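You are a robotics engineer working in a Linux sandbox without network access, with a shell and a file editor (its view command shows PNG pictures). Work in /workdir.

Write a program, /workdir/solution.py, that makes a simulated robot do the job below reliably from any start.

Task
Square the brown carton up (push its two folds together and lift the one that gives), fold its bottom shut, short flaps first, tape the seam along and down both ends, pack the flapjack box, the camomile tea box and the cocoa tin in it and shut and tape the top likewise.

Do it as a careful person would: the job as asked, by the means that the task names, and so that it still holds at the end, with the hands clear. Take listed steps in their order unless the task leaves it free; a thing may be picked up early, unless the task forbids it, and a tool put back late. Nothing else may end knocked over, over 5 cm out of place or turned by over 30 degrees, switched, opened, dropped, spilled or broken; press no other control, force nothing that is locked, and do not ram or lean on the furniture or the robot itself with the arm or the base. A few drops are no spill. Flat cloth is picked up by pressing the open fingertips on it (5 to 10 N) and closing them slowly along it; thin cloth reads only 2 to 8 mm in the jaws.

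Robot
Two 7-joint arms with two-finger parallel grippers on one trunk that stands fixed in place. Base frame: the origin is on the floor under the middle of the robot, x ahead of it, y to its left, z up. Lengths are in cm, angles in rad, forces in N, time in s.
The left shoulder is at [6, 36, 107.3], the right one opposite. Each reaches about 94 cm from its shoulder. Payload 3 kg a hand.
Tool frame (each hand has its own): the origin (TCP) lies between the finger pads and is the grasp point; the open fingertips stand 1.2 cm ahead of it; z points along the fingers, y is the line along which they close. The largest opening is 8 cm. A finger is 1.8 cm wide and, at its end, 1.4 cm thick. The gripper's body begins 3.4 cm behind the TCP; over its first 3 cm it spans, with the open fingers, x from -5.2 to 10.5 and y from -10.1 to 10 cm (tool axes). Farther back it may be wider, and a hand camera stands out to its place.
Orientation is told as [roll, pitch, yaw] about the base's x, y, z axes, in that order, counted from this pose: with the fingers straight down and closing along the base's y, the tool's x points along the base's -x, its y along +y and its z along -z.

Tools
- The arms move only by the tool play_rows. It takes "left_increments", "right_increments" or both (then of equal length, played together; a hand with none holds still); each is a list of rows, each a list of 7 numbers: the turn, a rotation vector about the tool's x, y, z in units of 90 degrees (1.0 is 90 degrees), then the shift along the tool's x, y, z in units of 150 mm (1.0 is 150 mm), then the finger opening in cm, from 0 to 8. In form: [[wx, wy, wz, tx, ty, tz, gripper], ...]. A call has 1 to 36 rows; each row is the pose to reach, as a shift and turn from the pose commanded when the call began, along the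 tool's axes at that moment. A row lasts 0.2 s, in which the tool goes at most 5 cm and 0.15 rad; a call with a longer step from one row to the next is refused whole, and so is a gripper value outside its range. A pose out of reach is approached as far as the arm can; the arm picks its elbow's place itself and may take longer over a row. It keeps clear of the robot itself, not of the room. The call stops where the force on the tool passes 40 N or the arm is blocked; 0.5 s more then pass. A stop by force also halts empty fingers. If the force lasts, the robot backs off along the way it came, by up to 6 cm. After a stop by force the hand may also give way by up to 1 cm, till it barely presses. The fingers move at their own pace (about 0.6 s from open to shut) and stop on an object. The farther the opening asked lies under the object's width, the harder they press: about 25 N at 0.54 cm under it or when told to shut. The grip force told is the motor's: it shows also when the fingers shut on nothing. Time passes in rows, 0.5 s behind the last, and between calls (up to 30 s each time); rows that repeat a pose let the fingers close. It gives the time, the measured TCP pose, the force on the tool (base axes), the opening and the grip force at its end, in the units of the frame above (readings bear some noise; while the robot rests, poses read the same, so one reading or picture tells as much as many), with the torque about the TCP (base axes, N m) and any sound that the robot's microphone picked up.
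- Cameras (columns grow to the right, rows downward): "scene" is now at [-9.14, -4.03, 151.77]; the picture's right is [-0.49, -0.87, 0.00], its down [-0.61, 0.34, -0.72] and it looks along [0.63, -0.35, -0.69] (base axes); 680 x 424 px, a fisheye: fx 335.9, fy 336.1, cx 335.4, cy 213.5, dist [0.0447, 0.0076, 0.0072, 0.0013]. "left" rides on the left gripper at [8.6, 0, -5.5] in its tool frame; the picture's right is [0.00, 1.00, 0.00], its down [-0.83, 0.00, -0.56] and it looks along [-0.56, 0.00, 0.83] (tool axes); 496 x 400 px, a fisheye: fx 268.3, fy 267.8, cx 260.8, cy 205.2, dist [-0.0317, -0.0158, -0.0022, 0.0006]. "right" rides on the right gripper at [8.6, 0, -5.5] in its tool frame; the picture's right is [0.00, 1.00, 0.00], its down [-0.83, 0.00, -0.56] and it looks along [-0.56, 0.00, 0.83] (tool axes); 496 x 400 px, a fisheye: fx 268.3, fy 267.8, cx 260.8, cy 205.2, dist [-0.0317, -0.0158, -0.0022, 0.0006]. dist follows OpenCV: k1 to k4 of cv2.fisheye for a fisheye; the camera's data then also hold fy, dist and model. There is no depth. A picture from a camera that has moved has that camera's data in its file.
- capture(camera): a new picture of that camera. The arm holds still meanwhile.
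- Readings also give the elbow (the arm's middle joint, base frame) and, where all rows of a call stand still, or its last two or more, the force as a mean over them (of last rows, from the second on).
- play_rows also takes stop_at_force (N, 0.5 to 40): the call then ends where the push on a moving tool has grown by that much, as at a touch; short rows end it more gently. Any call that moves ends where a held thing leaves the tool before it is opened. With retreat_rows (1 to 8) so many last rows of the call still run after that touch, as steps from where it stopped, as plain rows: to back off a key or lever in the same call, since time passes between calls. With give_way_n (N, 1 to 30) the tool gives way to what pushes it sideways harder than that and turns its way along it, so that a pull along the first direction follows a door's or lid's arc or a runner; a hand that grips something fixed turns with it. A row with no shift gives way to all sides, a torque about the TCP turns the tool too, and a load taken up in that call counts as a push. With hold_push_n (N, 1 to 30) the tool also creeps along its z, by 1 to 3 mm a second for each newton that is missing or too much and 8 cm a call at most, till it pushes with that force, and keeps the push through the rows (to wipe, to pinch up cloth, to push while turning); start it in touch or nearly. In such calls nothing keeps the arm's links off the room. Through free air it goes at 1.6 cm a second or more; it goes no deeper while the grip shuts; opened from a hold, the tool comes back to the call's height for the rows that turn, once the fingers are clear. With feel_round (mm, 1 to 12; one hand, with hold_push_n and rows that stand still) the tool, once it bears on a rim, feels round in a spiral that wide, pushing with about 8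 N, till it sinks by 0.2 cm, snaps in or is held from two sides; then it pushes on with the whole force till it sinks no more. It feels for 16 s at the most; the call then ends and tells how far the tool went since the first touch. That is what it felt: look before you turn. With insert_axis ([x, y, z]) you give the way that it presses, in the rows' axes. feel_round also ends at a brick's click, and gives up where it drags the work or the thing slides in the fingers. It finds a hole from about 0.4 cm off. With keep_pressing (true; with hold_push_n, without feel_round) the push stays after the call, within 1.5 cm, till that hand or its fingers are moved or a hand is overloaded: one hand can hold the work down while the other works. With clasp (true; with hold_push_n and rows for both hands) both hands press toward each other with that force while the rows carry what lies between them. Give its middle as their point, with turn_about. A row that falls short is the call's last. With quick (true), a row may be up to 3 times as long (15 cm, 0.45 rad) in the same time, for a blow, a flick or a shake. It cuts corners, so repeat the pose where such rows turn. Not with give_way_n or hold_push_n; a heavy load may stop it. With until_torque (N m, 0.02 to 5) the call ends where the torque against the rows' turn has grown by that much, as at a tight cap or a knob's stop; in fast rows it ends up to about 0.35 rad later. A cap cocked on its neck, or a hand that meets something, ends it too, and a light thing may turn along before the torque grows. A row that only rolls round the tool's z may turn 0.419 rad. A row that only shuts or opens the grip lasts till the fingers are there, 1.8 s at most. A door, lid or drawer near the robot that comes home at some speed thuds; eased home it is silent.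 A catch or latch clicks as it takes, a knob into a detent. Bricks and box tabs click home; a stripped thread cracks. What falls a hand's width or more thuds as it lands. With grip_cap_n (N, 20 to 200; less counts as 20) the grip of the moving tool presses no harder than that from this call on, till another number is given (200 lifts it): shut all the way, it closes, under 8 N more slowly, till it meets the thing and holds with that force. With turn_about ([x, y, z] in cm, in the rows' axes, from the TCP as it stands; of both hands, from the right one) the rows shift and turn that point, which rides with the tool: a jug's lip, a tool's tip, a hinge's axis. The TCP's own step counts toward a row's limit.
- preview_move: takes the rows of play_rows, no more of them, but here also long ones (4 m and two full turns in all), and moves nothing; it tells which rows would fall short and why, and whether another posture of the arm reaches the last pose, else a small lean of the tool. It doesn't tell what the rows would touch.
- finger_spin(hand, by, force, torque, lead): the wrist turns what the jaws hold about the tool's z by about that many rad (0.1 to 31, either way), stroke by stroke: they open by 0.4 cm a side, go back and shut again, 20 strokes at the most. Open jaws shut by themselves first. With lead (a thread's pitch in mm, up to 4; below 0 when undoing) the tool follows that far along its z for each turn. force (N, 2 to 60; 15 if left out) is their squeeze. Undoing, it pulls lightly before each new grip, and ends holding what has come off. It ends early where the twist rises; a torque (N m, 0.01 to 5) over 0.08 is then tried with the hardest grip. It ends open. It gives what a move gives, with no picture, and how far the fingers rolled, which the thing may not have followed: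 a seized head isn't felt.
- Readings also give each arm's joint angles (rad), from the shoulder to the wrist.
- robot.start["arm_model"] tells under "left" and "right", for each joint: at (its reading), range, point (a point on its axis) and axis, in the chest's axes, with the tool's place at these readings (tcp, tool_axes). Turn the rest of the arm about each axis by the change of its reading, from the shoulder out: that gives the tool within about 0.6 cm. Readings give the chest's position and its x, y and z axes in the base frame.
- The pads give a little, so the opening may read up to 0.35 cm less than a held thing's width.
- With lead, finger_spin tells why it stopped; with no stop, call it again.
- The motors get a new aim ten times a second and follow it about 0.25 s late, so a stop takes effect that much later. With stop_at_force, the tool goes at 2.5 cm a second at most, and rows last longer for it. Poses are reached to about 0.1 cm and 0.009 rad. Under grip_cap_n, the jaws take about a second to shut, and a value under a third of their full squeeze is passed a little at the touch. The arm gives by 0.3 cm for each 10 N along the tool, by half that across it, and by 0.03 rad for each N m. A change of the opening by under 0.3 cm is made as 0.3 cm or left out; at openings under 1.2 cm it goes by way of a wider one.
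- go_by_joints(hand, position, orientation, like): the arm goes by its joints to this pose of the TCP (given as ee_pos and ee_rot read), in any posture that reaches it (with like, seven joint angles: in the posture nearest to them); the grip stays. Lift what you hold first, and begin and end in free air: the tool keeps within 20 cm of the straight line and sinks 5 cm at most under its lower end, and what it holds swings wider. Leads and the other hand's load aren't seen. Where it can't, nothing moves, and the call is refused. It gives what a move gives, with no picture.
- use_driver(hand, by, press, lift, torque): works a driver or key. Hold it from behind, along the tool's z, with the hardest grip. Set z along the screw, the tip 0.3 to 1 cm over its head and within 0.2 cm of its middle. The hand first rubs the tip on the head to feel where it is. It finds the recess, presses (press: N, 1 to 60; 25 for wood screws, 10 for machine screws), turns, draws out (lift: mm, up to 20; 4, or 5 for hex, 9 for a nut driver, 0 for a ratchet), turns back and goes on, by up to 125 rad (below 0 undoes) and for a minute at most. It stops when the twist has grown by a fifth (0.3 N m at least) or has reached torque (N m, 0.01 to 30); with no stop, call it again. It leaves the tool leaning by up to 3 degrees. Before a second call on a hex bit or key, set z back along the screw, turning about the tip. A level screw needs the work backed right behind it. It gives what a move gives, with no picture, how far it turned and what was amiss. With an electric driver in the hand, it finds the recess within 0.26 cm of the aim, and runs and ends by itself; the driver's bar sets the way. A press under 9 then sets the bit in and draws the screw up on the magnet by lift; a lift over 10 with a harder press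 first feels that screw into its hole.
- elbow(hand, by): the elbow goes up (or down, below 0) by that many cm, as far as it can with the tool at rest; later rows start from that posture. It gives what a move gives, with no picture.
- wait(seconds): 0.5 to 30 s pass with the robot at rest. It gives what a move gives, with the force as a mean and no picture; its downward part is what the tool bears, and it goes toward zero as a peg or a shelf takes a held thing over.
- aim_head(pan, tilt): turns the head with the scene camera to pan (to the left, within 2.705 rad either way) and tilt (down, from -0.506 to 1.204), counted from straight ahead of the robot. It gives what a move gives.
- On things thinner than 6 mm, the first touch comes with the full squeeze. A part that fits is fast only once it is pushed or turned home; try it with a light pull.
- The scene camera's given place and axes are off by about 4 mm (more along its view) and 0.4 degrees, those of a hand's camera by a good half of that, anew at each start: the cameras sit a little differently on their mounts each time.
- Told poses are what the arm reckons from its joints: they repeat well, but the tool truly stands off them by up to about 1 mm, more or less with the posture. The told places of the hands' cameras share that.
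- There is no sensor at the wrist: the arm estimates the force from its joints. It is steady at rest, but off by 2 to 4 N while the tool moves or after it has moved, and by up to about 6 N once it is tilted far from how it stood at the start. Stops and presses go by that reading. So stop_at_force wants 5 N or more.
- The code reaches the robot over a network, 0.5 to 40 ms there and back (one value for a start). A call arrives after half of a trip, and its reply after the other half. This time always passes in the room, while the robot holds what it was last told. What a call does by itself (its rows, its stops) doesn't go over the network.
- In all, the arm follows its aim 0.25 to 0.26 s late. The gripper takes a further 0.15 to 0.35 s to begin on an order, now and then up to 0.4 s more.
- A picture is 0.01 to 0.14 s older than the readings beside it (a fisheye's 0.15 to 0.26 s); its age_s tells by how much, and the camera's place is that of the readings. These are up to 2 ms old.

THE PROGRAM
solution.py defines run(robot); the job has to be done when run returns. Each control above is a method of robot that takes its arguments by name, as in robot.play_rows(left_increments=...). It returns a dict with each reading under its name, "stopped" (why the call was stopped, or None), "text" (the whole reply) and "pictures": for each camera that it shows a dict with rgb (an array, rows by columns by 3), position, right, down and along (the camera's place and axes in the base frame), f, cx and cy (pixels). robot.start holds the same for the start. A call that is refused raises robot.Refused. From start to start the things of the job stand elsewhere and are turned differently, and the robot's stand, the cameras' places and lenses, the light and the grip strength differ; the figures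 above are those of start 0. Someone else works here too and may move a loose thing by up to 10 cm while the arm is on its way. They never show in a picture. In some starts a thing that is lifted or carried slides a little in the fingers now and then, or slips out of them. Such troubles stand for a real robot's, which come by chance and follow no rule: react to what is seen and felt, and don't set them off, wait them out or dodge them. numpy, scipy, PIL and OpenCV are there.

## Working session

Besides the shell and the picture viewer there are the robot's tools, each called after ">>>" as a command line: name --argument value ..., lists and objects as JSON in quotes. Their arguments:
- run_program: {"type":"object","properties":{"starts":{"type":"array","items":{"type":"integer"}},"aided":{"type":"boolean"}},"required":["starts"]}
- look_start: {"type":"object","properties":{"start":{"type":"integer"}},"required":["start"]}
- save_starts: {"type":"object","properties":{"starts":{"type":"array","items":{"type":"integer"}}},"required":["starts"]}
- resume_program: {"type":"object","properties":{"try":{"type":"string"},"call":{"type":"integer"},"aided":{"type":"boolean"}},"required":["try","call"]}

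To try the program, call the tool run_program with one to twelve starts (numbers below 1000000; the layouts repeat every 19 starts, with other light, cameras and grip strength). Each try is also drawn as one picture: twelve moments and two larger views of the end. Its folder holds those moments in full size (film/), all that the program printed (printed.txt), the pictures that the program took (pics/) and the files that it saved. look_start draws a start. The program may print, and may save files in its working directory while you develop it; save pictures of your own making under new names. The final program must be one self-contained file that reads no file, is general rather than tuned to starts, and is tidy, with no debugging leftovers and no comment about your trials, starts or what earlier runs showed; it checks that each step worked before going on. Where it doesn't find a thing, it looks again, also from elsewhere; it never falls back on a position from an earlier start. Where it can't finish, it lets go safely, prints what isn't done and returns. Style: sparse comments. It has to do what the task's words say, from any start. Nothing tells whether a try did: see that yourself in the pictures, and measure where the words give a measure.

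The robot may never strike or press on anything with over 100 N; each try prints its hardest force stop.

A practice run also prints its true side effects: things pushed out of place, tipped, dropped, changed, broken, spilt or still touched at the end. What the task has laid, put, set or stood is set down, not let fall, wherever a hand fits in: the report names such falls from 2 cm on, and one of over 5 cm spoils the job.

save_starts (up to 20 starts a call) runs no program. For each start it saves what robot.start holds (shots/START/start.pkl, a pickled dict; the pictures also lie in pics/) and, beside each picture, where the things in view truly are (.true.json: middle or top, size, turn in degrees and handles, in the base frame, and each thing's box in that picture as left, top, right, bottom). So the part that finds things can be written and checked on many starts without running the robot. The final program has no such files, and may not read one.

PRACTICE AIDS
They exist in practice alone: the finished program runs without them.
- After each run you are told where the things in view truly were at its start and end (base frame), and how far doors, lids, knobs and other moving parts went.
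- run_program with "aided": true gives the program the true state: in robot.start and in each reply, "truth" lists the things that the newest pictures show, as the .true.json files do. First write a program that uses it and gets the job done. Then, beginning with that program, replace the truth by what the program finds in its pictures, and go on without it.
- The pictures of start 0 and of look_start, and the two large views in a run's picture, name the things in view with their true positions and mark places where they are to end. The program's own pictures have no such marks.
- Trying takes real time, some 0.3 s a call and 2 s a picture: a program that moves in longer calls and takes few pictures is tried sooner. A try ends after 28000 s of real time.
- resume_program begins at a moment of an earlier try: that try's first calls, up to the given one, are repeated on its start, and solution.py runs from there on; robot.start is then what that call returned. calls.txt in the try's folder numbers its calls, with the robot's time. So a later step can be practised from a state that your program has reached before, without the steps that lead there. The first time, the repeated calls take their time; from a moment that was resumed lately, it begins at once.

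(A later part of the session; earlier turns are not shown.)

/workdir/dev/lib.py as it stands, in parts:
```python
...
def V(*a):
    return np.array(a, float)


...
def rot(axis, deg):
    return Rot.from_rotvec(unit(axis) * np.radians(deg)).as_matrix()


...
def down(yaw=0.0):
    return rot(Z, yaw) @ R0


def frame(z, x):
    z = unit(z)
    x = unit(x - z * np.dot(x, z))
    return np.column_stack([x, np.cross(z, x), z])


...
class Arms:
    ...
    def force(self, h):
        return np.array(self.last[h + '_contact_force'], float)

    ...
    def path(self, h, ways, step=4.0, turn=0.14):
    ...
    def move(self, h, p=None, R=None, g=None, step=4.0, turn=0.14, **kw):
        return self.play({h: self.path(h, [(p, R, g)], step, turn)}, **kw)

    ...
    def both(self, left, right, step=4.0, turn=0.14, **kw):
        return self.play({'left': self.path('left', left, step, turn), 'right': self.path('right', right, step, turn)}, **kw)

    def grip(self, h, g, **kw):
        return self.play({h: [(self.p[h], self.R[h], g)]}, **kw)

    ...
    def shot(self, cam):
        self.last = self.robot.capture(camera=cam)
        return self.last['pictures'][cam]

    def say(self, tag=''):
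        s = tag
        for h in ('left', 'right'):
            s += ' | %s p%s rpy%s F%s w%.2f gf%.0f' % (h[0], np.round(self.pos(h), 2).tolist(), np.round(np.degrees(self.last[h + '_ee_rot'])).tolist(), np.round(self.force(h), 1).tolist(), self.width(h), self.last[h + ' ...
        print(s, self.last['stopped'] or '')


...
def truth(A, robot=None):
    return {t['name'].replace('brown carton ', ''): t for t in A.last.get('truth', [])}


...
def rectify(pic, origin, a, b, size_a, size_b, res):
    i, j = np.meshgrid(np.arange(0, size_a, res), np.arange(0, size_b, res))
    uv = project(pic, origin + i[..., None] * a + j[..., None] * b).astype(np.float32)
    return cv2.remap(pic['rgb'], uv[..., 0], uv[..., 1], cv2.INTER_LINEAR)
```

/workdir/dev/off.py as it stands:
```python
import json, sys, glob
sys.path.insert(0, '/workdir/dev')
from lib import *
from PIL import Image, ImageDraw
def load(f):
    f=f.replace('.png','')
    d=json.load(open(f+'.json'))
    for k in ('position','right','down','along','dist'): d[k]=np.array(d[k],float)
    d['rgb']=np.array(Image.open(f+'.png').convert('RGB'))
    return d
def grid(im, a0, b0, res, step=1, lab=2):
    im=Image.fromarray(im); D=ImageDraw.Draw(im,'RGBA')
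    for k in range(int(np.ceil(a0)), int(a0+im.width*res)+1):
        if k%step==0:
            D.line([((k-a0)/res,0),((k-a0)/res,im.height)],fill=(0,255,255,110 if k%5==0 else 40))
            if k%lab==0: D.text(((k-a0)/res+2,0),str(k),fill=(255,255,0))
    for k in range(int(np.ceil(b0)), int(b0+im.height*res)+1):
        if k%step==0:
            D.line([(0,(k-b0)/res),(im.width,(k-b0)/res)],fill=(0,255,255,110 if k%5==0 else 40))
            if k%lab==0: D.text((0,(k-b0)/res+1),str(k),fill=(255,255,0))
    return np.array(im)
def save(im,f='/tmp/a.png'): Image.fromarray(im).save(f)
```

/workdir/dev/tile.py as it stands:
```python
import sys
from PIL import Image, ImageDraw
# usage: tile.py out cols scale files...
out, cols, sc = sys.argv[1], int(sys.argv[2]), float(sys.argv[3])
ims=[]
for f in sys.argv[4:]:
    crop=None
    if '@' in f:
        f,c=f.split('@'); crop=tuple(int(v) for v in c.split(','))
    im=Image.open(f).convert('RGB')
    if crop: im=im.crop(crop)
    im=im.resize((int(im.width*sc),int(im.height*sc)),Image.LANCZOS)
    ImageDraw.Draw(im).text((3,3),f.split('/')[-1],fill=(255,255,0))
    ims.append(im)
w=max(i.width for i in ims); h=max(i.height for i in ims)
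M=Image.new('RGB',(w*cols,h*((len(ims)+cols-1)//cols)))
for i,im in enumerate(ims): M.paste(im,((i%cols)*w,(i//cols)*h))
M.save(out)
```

View /tmp/a.png

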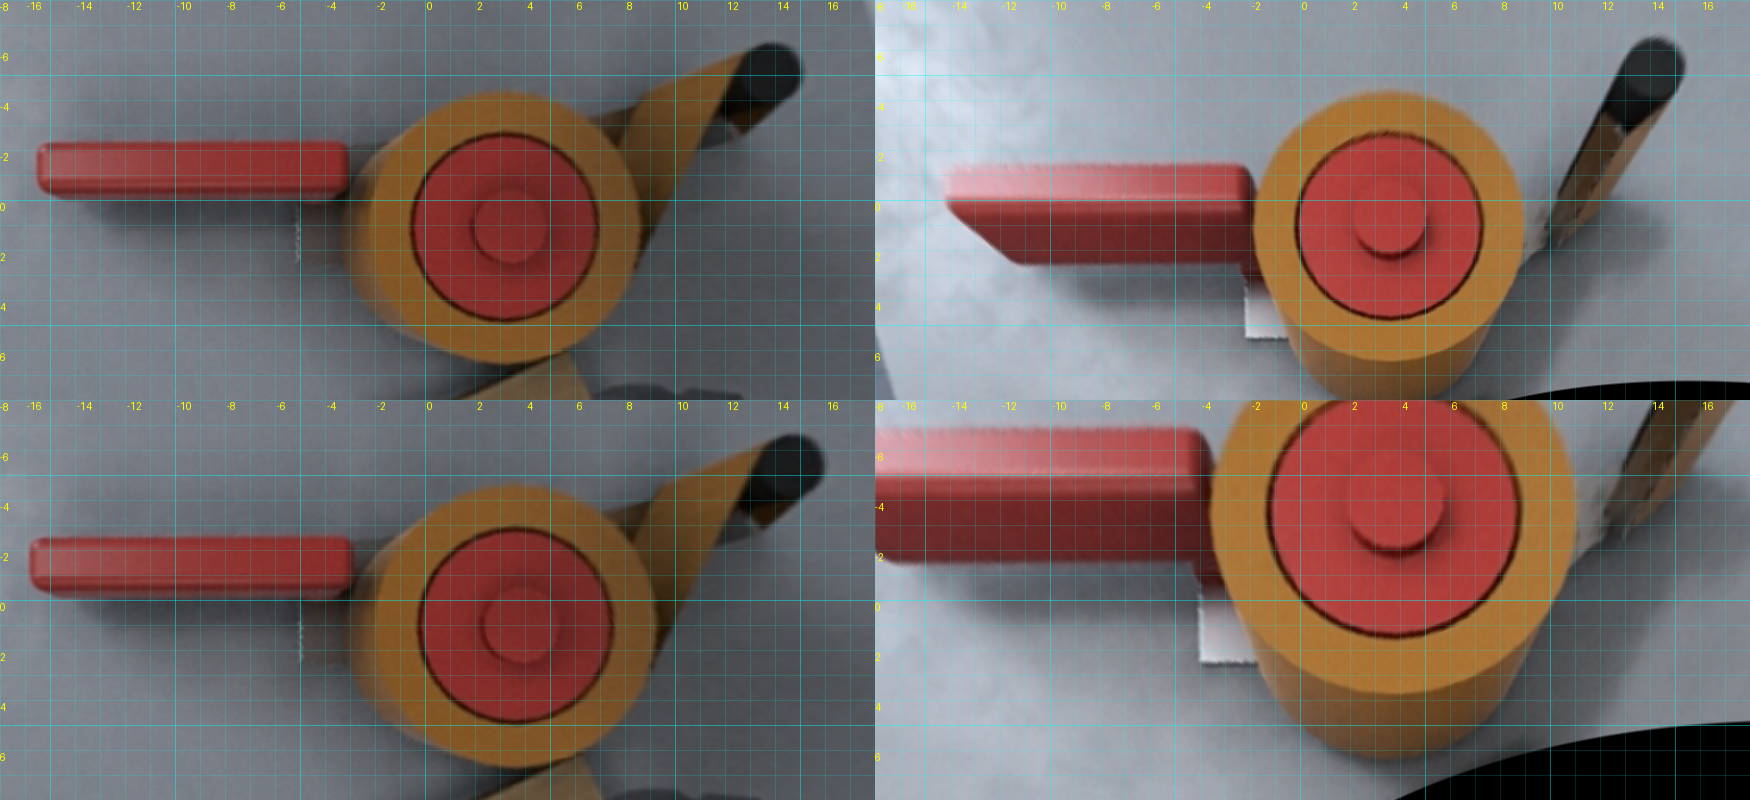

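```bash
cd /workdir
cat > dev/e1.py <<'EOF'
def run(robot):
    A = Arms(robot)
    robot.aim_head(pan=-0.3, tilt=0.7)
    A.both([(V(50, 30, 108),)], [(V(60,-55,100),)])
    A.shot('right')
    g = truth(A)['red tape gun']; print(g)
    yaw = g['yaw']; u = rot(Z, yaw) @ X
    h = np.array(g['handles'][0]) + u*5.0
    A.move('right', h+V(0,0,10), down(yaw), 5.0)
    A.last = robot.wait(seconds=1); A.say('above'); print(A.last['right_torque'])
    A.move('right', h+V(0,0,0), step=2); A.say('down')
    for cap in (40, 70, 150, 200):
        A.grip('right', 4.0)
        A.grip('right', 0.0, grip_cap_n=cap); A.say('grip %d' % cap)
        A.last = robot.wait(seconds=1); A.say('  later')
    A.grip('right', 4.0)
    A.grip('right', 1.0); A.say('grip 1.0')
    A.grip('right', 0.0, grip_cap_n=150)
    for k in range(4):
        A.move('right', h+V(0,0,1+k*3), step=1)
        A.last = robot.wait(seconds=1); A.say('lifted'); print(A.last['right_torque'])
        A.shot('right'); print(truth(A).get('red tape gun'))
EOF
cat dev/lib.py dev/e1.py > solution.py
```

```text
(no output)
```

>>> run_program --starts '[0]' --aided true

```text
start 0: the program ran to its end; ended at 36 s after 33 calls; force stops 0; side effects: welcome gun is still touched; picture: runs/006_start0/film.png
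truly, at the start (base frame, cm): brown carton middle [73.9, -19.0, 74.2], turned -99.0 degrees; flapjack box middle [78.9, 4.9, 76.1], turned 88.0 degrees; brown carton inside top [69.0, -18.3, 81.8], turned -99.0 degrees; camomile tea box middle [89.8, 18.7, 76.4], turned 162.0 degrees; cocoa tin middle [64.2, 3.4, 76.8], turned -133.0 degrees; brown carton back bottom flap middle [62.4, -32.4, 75.1], turned to 0.0 degrees (shut 90.0, open 0.0); brown carton front bottom flap middle [64.6, -17.6, 74.2], turned to 0.0 degrees (shut 90.0, open 0.0); brown carton left bottom flap middle [65.5, -14.2, 74.8], turned to 0.0 degrees (shut 90.0, open 0.0); brown carton back wall middle [71.6, -33.8, 75.1], turned to 178.0 degrees (shut 90.0, open 0.0); brown carton left wall middle [74.4, -15.5, 74.8], turned to 2.0 degrees (shut 90.0, open 0.0)
truly, at the end (base frame, cm): brown carton middle [73.9, -19.0, 74.2], turned -99.0 degrees; flapjack box middle [78.9, 4.9, 76.1], turned 88.0 degrees; brown carton inside top [69.0, -18.3, 81.8], turned -99.0 degrees; camomile tea box middle [89.8, 18.7, 76.4], turned 162.0 degrees; cocoa tin middle [64.2, 3.4, 76.8], turned -133.0 degrees; red tape gun middle [76.3, -55.0, 86.8], turned 17.0 degrees; brown carton right top flap middle [80.0, -38.6, 74.4], turned to -0.0 degrees (shut 90.0, open 0.0); brown carton right wall middle [71.1, -37.3, 74.4], turned to 2.0 degrees (shut 90.0, open 0.0); brown carton back wall middle [71.6, -33.8, 75.1], turned to 178.0 degrees (shut 90.0, open 0.0); brown carton back top flap middle [80.9, -35.2, 75.1], turned to 0.0 degrees (shut 90.0, open 0.0); brown carton right bottom flap middle [62.2, -35.9, 74.4], turned to -0.0 degrees (shut 90.0, open 0.0); brown carton back bottom flap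 middle [62.4, -32.4, 75.1], turned to 0.0 degrees (shut 90.0, open 0.0); brown carton front top flap middle [83.2, -20.4, 74.2], turned to 0.0 degrees (shut 90.0, open 0.0); brown carton front bottom flap middle [64.6, -17.6, 74.2], turned to 0.0 degrees (shut 90.0, open 0.0); brown carton left top flap middle [83.3, -16.9, 74.8], turned to 0.0 degrees (shut 90.0, open 0.0); brown carton left wall middle [74.4, -15.5, 74.8], turned to 2.0 degrees (shut 90.0, open 0.0)
truly, parts that move: brown carton back bottom flap turns from 90 (shut) to 0 (open) degrees: 0 at the start, 0 to 0 on the way, 0 at the end; brown carton front bottom flap turns from 90 (shut) to 0 (open) degrees: 0 at the start, 0 to 0 on the way, 0 at the end; brown carton left bottom flap turns from 90 (shut) to 0 (open) degrees: 0 at the start, 0 to 0 on the way, 0 at the end; brown carton back wall turns from 90 (shut) to 0 (open) degrees: 178 at the start, 178 to 178 on the way, 178 at the end; brown carton left wall turns from 90 (shut) to 0 (open) degrees: 2 at the start, 2 to 2 on the way, 2 at the end; brown carton back top flap turns from 90 (shut) to 0 (open) degrees: 0 at the start, 0 to 0 on the way, 0 at the end; brown carton right bottom flap turns from 90 (shut) to 0 (open) degrees: -0 at the start, -0 to -0 on the way, -0 at the end; brown carton right wall turns from 90 (shut) to 0 (open) degrees: 2 at the start, 2 to 2 on the way, 2 at the end
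 0.0, -0.0] F[0.4, -0.4, -0.6] w8.00 gf0 | r p[72.68, -58.01, 76.9] rpy[-0.0, 0.0, 17.0] F[0.0, -0.1, 2.5] w2.21 gf25 
  later | l p[49.97, 29.99, 108.0] rpy[0.0, 0.0, -0.0] F[0.4, -0.5, -0.6] w8.00 gf0 | r p[72.67, -58.01, 76.9] rpy[0.0, 0.0, 17.0] F[-0.9, 0.5, 2.7] w2.21 gf25 
grip 150 | l p[49.97, 29.99, 108.0] rpy[0.0, 0.0, -0.0] F[0.4, -0.5, -0.7] w8.00 gf0 | r p[72.67, -58.01, 76.91] rpy[0.0, 0.0, 17.0] F[-1.8, 1.1, 4.8] w2.21 gf25 
  later | l p[49.97, 29.99, 108.0] rpy[0.0, 0.0, -0.0] F[0.4, -0.4, -0.6] w8.00 gf0 | r p[72.67, -58.01, 76.91] rpy[0.0, 0.0, 17.0] F[0.3, 0.0, 2.8] w2.21 gf25 
grip 200 | l p[49.97, 29.99, 108.0] rpy[0.0, 0.0, -0.0] F[0.4, -0.4, -0.7] w8.00 gf0 | r p[72.69, -58.01, 76.91] rpy[-0.0, 0.0, 17.0] F[1.1, -0.6, 2.6] w2.21 gf25 
  later | l p[49.97, 29.99, 108.0] rpy[0.0, 0.0, -0.0] F[0.4, -0.4, -0.7] w8.00 gf0 | r p[72.67, -58.0, 76.92] rpy[-0.0, 0.0, 17.0] F[0.9, -0.1, 1.6] w2.21 gf25 
grip 1.0 | l p[49.97, 29.99, 108.0] rpy[0.0, 0.0, -0.0] F[0.5, -0.5, -0.7] w8.00 gf0 | r p[72.66, -57.99, 76.92] rpy[0.0, 0.0, 17.0] F[1.4, -0.1, 1.7] w2.21 gf25 
lifted | l p[49.98, 29.98, 108.0] rpy[0.0, 0.0, -0.0] F[0.3, -0.3, -0.8] w8.00 gf0 | r p[72.67, -58.04, 77.87] rpy[0.0, 0.0, 17.0] F[-0.3, 0.9, -3.7] w2.21 gf25 
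[-0.31, 0.12, -0.04]
{'name': 'red tape gun', 'centre': [76.3, -55.1, 77.9], 'size': [30.7, 12.5, 5.8], 'yaw': 17.0, 'tilt': 0, 'foot_top_z': [74.9, 80.8], 'handles': [[67.9, -59.5, 77.9]]}
lifted | l p[49.98, 29.99, 108.0] rpy[0.0, 0.0, -0.0] F[0.0, -0.4, -0.9] w8.00 gf0 | r p[72.72, -58.03, 80.85] rpy[0.0, 0.0, 17.0] F[-0.5, 1.1, -4.5] w2.21 gf25 
[-0.29, 0.05, -0.07]
{'name': 'red tape gun', 'centre': [76.3, -55.1, 80.8], 'size': [30.7, 12.5, 5.8], 'yaw': 17.0, 'tilt': 0, 'foot_top_z': [77.9, 83.8], 'handles': [[67.9, -59.5, 80.8]]}
lifted | l p[49.98, 29.99, 108.0] rpy[0.0, 0.0, -0.0] F[0.1, -0.6, -1.0] w8.00 gf0 | r p[72.73, -58.02, 83.86] rpy[0.0, 0.0, 17.0] F[-0.1, 0.6, -4.1] w2.21 gf25 
[-0.36, 0.32, -0.1]
{'name': 'red tape gun', 'centre': [76.4, -55.1, 83.8], 'size': [30.7, 12.5, 5.8], 'yaw': 17.0, 'tilt': 0, 'foot_top_z': [80.9, 86.8], 'handles': [[68.0, -59.5, 83.9]]}
lifted | l p[49.98, 29.98, 107.99] rpy[0.0, 0.0, -0.0] F[0.1, -0.5, -0.8] w8.00 gf0 | r p[72.69, -57.98, 86.85] rpy[0.0, 0.0, 17.0] F[0.6, 1.8, -4.9] w2.21 gf25 
[-0.66, 0.34, -0.09]
{'name': 'red tape gun', 'centre': [76.3, -55.0, 86.8], 'size': [30.7, 12.5, 5.8], 'yaw': 17.0, 'tilt': 0, 'foot_top_z': [83.8, 89.8], 'handles': [[67.9, -59.5, 86.9]]}
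```

```bash
cd /workdir; cat runs/006_start0/printed.txt | sed 's/| l p[^|]*//' | cut -c1-250
```

```text
{'name': 'red tape gun', 'centre': [76.4, -55.2, 76.9], 'size': [30.7, 12.5, 5.8], 'yaw': 17.0, 'tilt': 0, 'foot_top_z': [74.0, 79.8], 'handles': [[67.9, -59.5, 76.9]]}
above | r p[72.71, -58.01, 86.85] rpy[-0.0, 0.0, 17.0] F[1.5, 0.7, 0.9] w4.99 gf0 
[-0.15, 0.2, 0.06]
down | r p[72.71, -58.02, 76.93] rpy[-0.0, 0.0, 17.0] F[-1.4, 0.1, 3.3] w4.99 gf0 
grip 40 | r p[72.69, -58.03, 76.89] rpy[-0.0, 0.0, 17.0] F[-1.2, -0.5, 2.9] w2.19 gf25 
  later | r p[72.68, -58.01, 76.89] rpy[-0.0, 0.0, 17.0] F[-1.9, 0.7, 3.9] w2.21 gf25 
grip 70 | r p[72.68, -58.01, 76.9] rpy[-0.0, 0.0, 17.0] F[0.0, -0.1, 2.5] w2.21 gf25 
  later | r p[72.67, -58.01, 76.9] rpy[0.0, 0.0, 17.0] F[-0.9, 0.5, 2.7] w2.21 gf25 
grip 150 | r p[72.67, -58.01, 76.91] rpy[0.0, 0.0, 17.0] F[-1.8, 1.1, 4.8] w2.21 gf25 
  later | r p[72.67, -58.01, 76.91] rpy[0.0, 0.0, 17.0] F[0.3, 0.0, 2.8] w2.21 gf25 
grip 200 | r p[72.69, -58.01, 76.91] rpy[-0.0, 0.0, 17.0] F[1.1, -0.6, 2.6] w2.21 gf25 
  later | r p[72.67, -58.0, 76.92] rpy[-0.0, 0.0, 17.0] F[0.9, -0.1, 1.6] w2.21 gf25 
grip 1.0 | r p[72.66, -57.99, 76.92] rpy[0.0, 0.0, 17.0] F[1.4, -0.1, 1.7] w2.21 gf25 
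lifted | r p[72.67, -58.04, 77.87] rpy[0.0, 0.0, 17.0] F[-0.3, 0.9, -3.7] w2.21 gf25 
[-0.31, 0.12, -0.04]
{'name': 'red tape gun', 'centre': [76.3, -55.1, 77.9], 'size': [30.7, 12.5, 5.8], 'yaw': 17.0, 'tilt': 0, 'foot_top_z': [74.9, 80.8], 'handles': [[67.9, -59.5, 77.9]]}
lifted | r p[72.72, -58.03, 80.85] rpy[0.0, 0.0, 17.0] F[-0.5, 1.1, -4.5] w2.21 gf25 
[-0.29, 0.05, -0.07]
{'name': 'red tape gun', 'centre': [76.3, -55.1, 80.8], 'size': [30.7, 12.5, 5.8], 'yaw': 17.0, 'tilt': 0, 'foot_top_z': [77.9, 83.8], 'handles': [[67.9, -59.5, 80.8]]}
lifted | r p[72.73, -58.02, 83.86] rpy[0.0, 0.0, 17.0] F[-0.1, 0.6, -4.1] w2.21 gf25 
[-0.36, 0.32, -0.1]
{'name': 'red tape gun', 'centre': [76.4, -55.1, 83.8], 'size': [30.7, 12.5, 5.8], 'yaw': 17.0, 'tilt': 0, 'foot_top_z': [80.9, 86.8], 'handles': [[68.0, -59.5, 83.9]]}
lifted | r p[72.69, -57.98, 86.85] rpy[0.0, 0.0, 17.0] F[0.6, 1.8, -4.9] w2.21 gf25 
[-0.66, 0.34, -0.09]
{'name': 'red tape gun', 'centre': [76.3, -55.0, 86.8], 'size': [30.7, 12.5, 5.8], 'yaw': 17.0, 'tilt': 0, 'foot_top_z': [83.8, 89.8], 'handles': [[67.9, -59.5, 86.9]]}
```

```bash
cd /workdir; cat > /tmp/t.py <<'EOF'
import sys; sys.path.insert(0,'/workdir/dev')
from off import *
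out=[]
for f,yaw,tcp,ax,off in [('005',0,V(50.01,-8.03,105.08),0,0),('005',0,V(50.01,-8.03,105.08),0,1.75),('010',90,V(49.98,-8.04,104.96),1,0),('007',90,V(49.98,-8.04,105.07),1,0)]:
    p=load('runs/004_start0/pics/%s_left'%f)
    R=down(yaw); a=R[:,ax]; b=R[:,2]
    out.append(grid(rectify(p,tcp+off*Y-12*a-17*b,a,b,24,20,0.05),-12,-17,0.05))
save(np.hstack(out))
EOF
python3 /tmp/t.py
```

```text
(no output)
```

View /tmp/a.png

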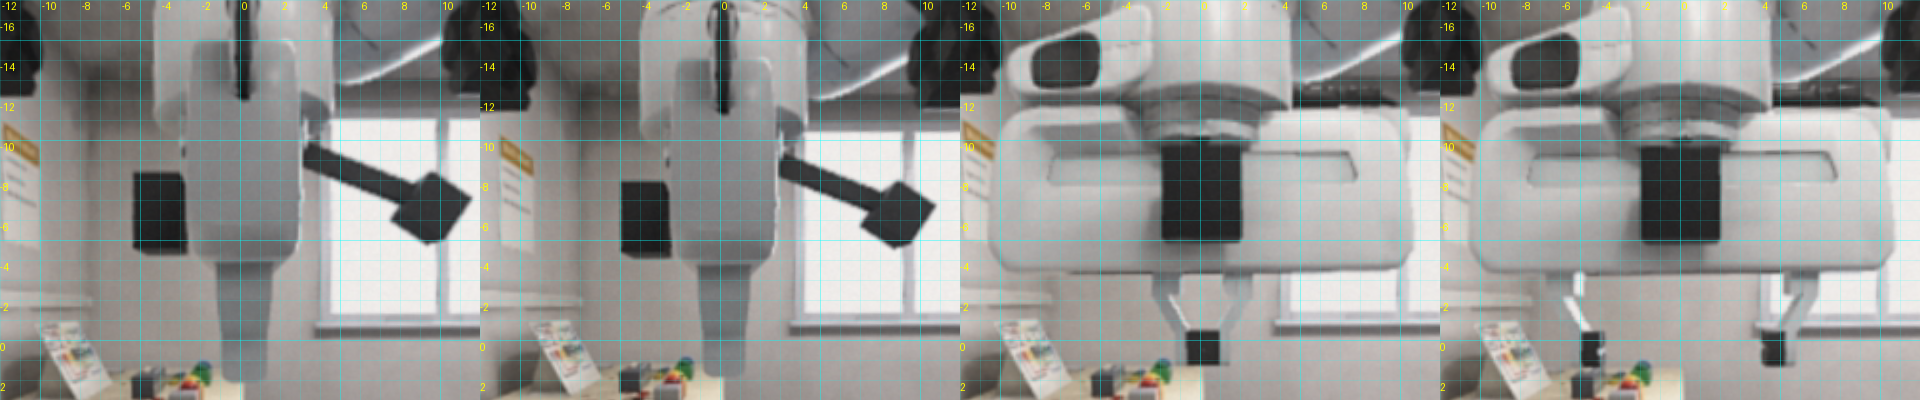

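```bash
cd /workdir
cat >> dev/lib.py <<'EOF'


def state(A, tag='', cam='scene'):
    A.shot(cam)
    T = truth(A)
    s = ' '.join('%s=%.0f' % (''.join(w[0] for w in k.split()), t['now']) for k, t in sorted(T.items()) if 'now' in t)
    c = T.get('brown carton')
    print(tag, s, (c['centre'], c['yaw'], c['tilt']) if c else '', 'in', T['inside']['top'] if 'inside' in T else '', 'FL', np.round(A.force('left'), 1), 'FR', np.round(A.force('right'), 1))
    return T
EOF
cat > dev/e1.py <<'EOF'
def run(robot):
    A = Arms(robot)
    robot.aim_head(pan=-0.25, tilt=0.72)
    T = truth(A)
    c = V(73.9,-19.0,74); a = rot(Z,-99)@X; b = np.cross(Z,a)
    def tool(out, tilt):
        t=np.radians(tilt)
        return frame(-Z*np.cos(t)-out*np.sin(t), out)
    RL, RR = tool(-a, 15), tool(a, 10)
    pl = c-11*a-a*2.3+Z*1.6; pr = c+26*a+a*2.3+Z*1.6
    A.both([(pl+Z*15, RL, 5.0)], [(pr+Z*15, RR, 5.0)])
    A.both([(pl,)], [(pr,)], step=2); A.say('down')
    state(A)
    for k in range(6):
        A.both([(A.p['left']+a*0.3,)], [(A.p['right']-a*0.3,)]); A.say('in')
        state(A)
        if A.force('right')@a > 8: break
    p0 = A.p['right'].copy()
    for th in (6,10,15,25,40,55,70):
        t=np.radians(th)
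        A.move('right', p0 + a*15*(np.cos(t)-1) + Z*15*(np.sin(t)-0.035), step=1.5)
        state(A, th)
    A.move('right', A.p['right']+a*3+Z*4)
    state(A,'rel')
    robot.wait(seconds=5)
    state(A,'rel')
EOF
cat dev/lib.py dev/e1.py > solution.py
```

```text
(no output)
```

>>> run_program --starts '[0]' --aided true

```text
start 0: the program crashed; ended at 7 s after 4 calls; force stops 0; side effects: welcome flapjacks is still touched; welcome gun is still touched; picture: runs/007_start0/film.png
truly, at the start (base frame, cm): brown carton middle [73.9, -19.0, 74.2], turned -99.0 degrees; flapjack box middle [78.9, 4.9, 76.1], turned 88.0 degrees; brown carton inside top [69.0, -18.3, 81.8], turned -99.0 degrees; camomile tea box middle [89.8, 18.7, 76.4], turned 162.0 degrees; cocoa tin middle [64.2, 3.4, 76.8], turned -133.0 degrees; brown carton back bottom flap middle [62.4, -32.4, 75.1], turned to 0.0 degrees (shut 90.0, open 0.0); brown carton front bottom flap middle [64.6, -17.6, 74.2], turned to 0.0 degrees (shut 90.0, open 0.0); brown carton left bottom flap middle [65.5, -14.2, 74.8], turned to 0.0 degrees (shut 90.0, open 0.0); brown carton back wall middle [71.6, -33.8, 75.1], turned to 178.0 degrees (shut 90.0, open 0.0); brown carton left wall middle [74.4, -15.5, 74.8], turned to 2.0 degrees (shut 90.0, open 0.0)
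truly, at the end (base frame, cm): brown carton middle [73.9, -19.0, 74.2], turned -99.0 degrees; flapjack box middle [78.9, 4.9, 76.1], turned 88.0 degrees; brown carton inside top [69.0, -18.3, 81.8], turned -99.0 degrees; camomile tea box middle [89.8, 18.7, 76.4], turned 162.0 degrees; cocoa tin middle [64.2, 3.4, 76.8], turned -133.0 degrees; brown carton right wall middle [71.1, -37.3, 74.4], turned to 2.0 degrees (shut 90.0, open 0.0); brown carton left wall middle [74.4, -15.5, 74.8], turned to 2.0 degrees (shut 90.0, open 0.0); red tape gun middle [76.5, -55.3, 77.1], turned 17.0 degrees; brown carton back wall middle [71.6, -33.8, 75.1], turned to 178.0 degrees (shut 90.0, open 0.0); brown carton right top flap middle [80.0, -38.6, 74.4], turned to -0.0 degrees (shut 90.0, open 0.0); brown carton right bottom flap middle [62.2, -35.9, 74.4], turned to -0.0 degrees (shut 90.0, open 0.0); brown carton left top flap middle [83.3, -16.9, 74.8], turned to 0.0 degrees (shut 90.0, open 0.0); brown carton left bottom flap middle [65.5, -14.2, 74.8], turned to 0.0 degrees (shut 90.0, open 0.0); brown carton back top flap middle [80.9, -35.2, 75.1], turned to 0.0 degrees (shut 90.0, open 0.0); brown carton back bottom flap middle [62.4, -32.4, 75.1], turned to 0.0 degrees (shut 90.0, open 0.0); brown carton front top flap middle [83.2, -20.4, 74.2], turned to 0.0 degrees (shut 90.0, open 0.0)
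truly, parts that move: brown carton back bottom flap turns from 90 (shut) to 0 (open) degrees: 0 at the start, 0 to 0 on the way, 0 at the end; brown carton front bottom flap turns from 90 (shut) to 0 (open) degrees: 0 at the start, 0 to 0 on the way, 0 at the end; brown carton left bottom flap turns from 90 (shut) to 0 (open) degrees: 0 at the start, 0 to 0 on the way, 0 at the end; brown carton back wall turns from 90 (shut) to 0 (open) degrees: 178 at the start, 178 to 178 on the way, 178 at the end; brown carton left wall turns from 90 (shut) to 0 (open) degrees: 2 at the start, 2 to 2 on the way, 2 at the end; brown carton left top flap turns from 90 (shut) to 0 (open) degrees: 0 at the start, 0 to 0 on the way, 0 at the end; brown carton back top flap turns from 90 (shut) to 0 (open) degrees: 0 at the start, 0 to 0 on the way, 0 at the end; brown carton front top flap turns from 90 (shut) to 0 (open) degrees: 0 at the start, 0 to 0 on the way, 0 at the end
down | l p[75.91, -5.76, 75.78] rpy[0.0, -14.0, -99.0] F[2.7, -1.4, 0.6] w4.99 gf0 | r p[69.63, -46.86, 75.85] rpy[-1.0, -10.0, 81.0] F[-0.3, 2.9, 7.0] w4.99 gf0 
Traceback (most recent call last):
  File "solution.py", line 205, in run
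    state(A)
    ~~~~~^^^
  File "solution.py", line 191, in state
    print(tag, s, (c['centre'], c['yaw'], c['tilt']) if c else '', 'in', T['inside']['top'] if 'inside' in T else '', 'FL', np.round(A.force('left'), 1), 'FR', np.round(A.force('right'), 1))
                                                                                                                                     ~~~~~~~^^^^^^^^
  File "solution.py", line 59, in force
    return np.array(self.last[h + '_contact_force'], float)
                    ~~~~~~~~~^^^^^^^^^^^^^^^^^^^^^^
KeyError: 'left_contact_force'
```

```bash
cd /workdir; python3 - <<'EOF'
s=open('dev/lib.py').read()
s=s.replace("""        self.last = self.robot.capture(camera=cam)
        return""","""        self.last = {**self.last, **self.robot.capture(camera=cam)}
        return""")
open('dev/lib.py','w').write(s)
EOF
cat > dev/e2.py <<'EOF'
import json
def run(robot):
    A = Arms(robot)
    robot.aim_head(pan=-0.2, tilt=0.72)
    A.both([(V(58, 12, 113), down())], [(V(58,-42,113), down())])
    A.last = robot.wait(seconds=0.5)
    T = {}
    for c in ('left','right'):
        A.shot(c); T.update(truth(A))
    A.both([(V(45, 50, 113), down())], [(V(40,-65,113), down())])
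    A.shot('scene'); T.update(truth(A))
    json.dump(T, open('truth.json','w'))
EOF
cat dev/lib.py dev/e2.py > solution.py
```

```text
(no output)
```

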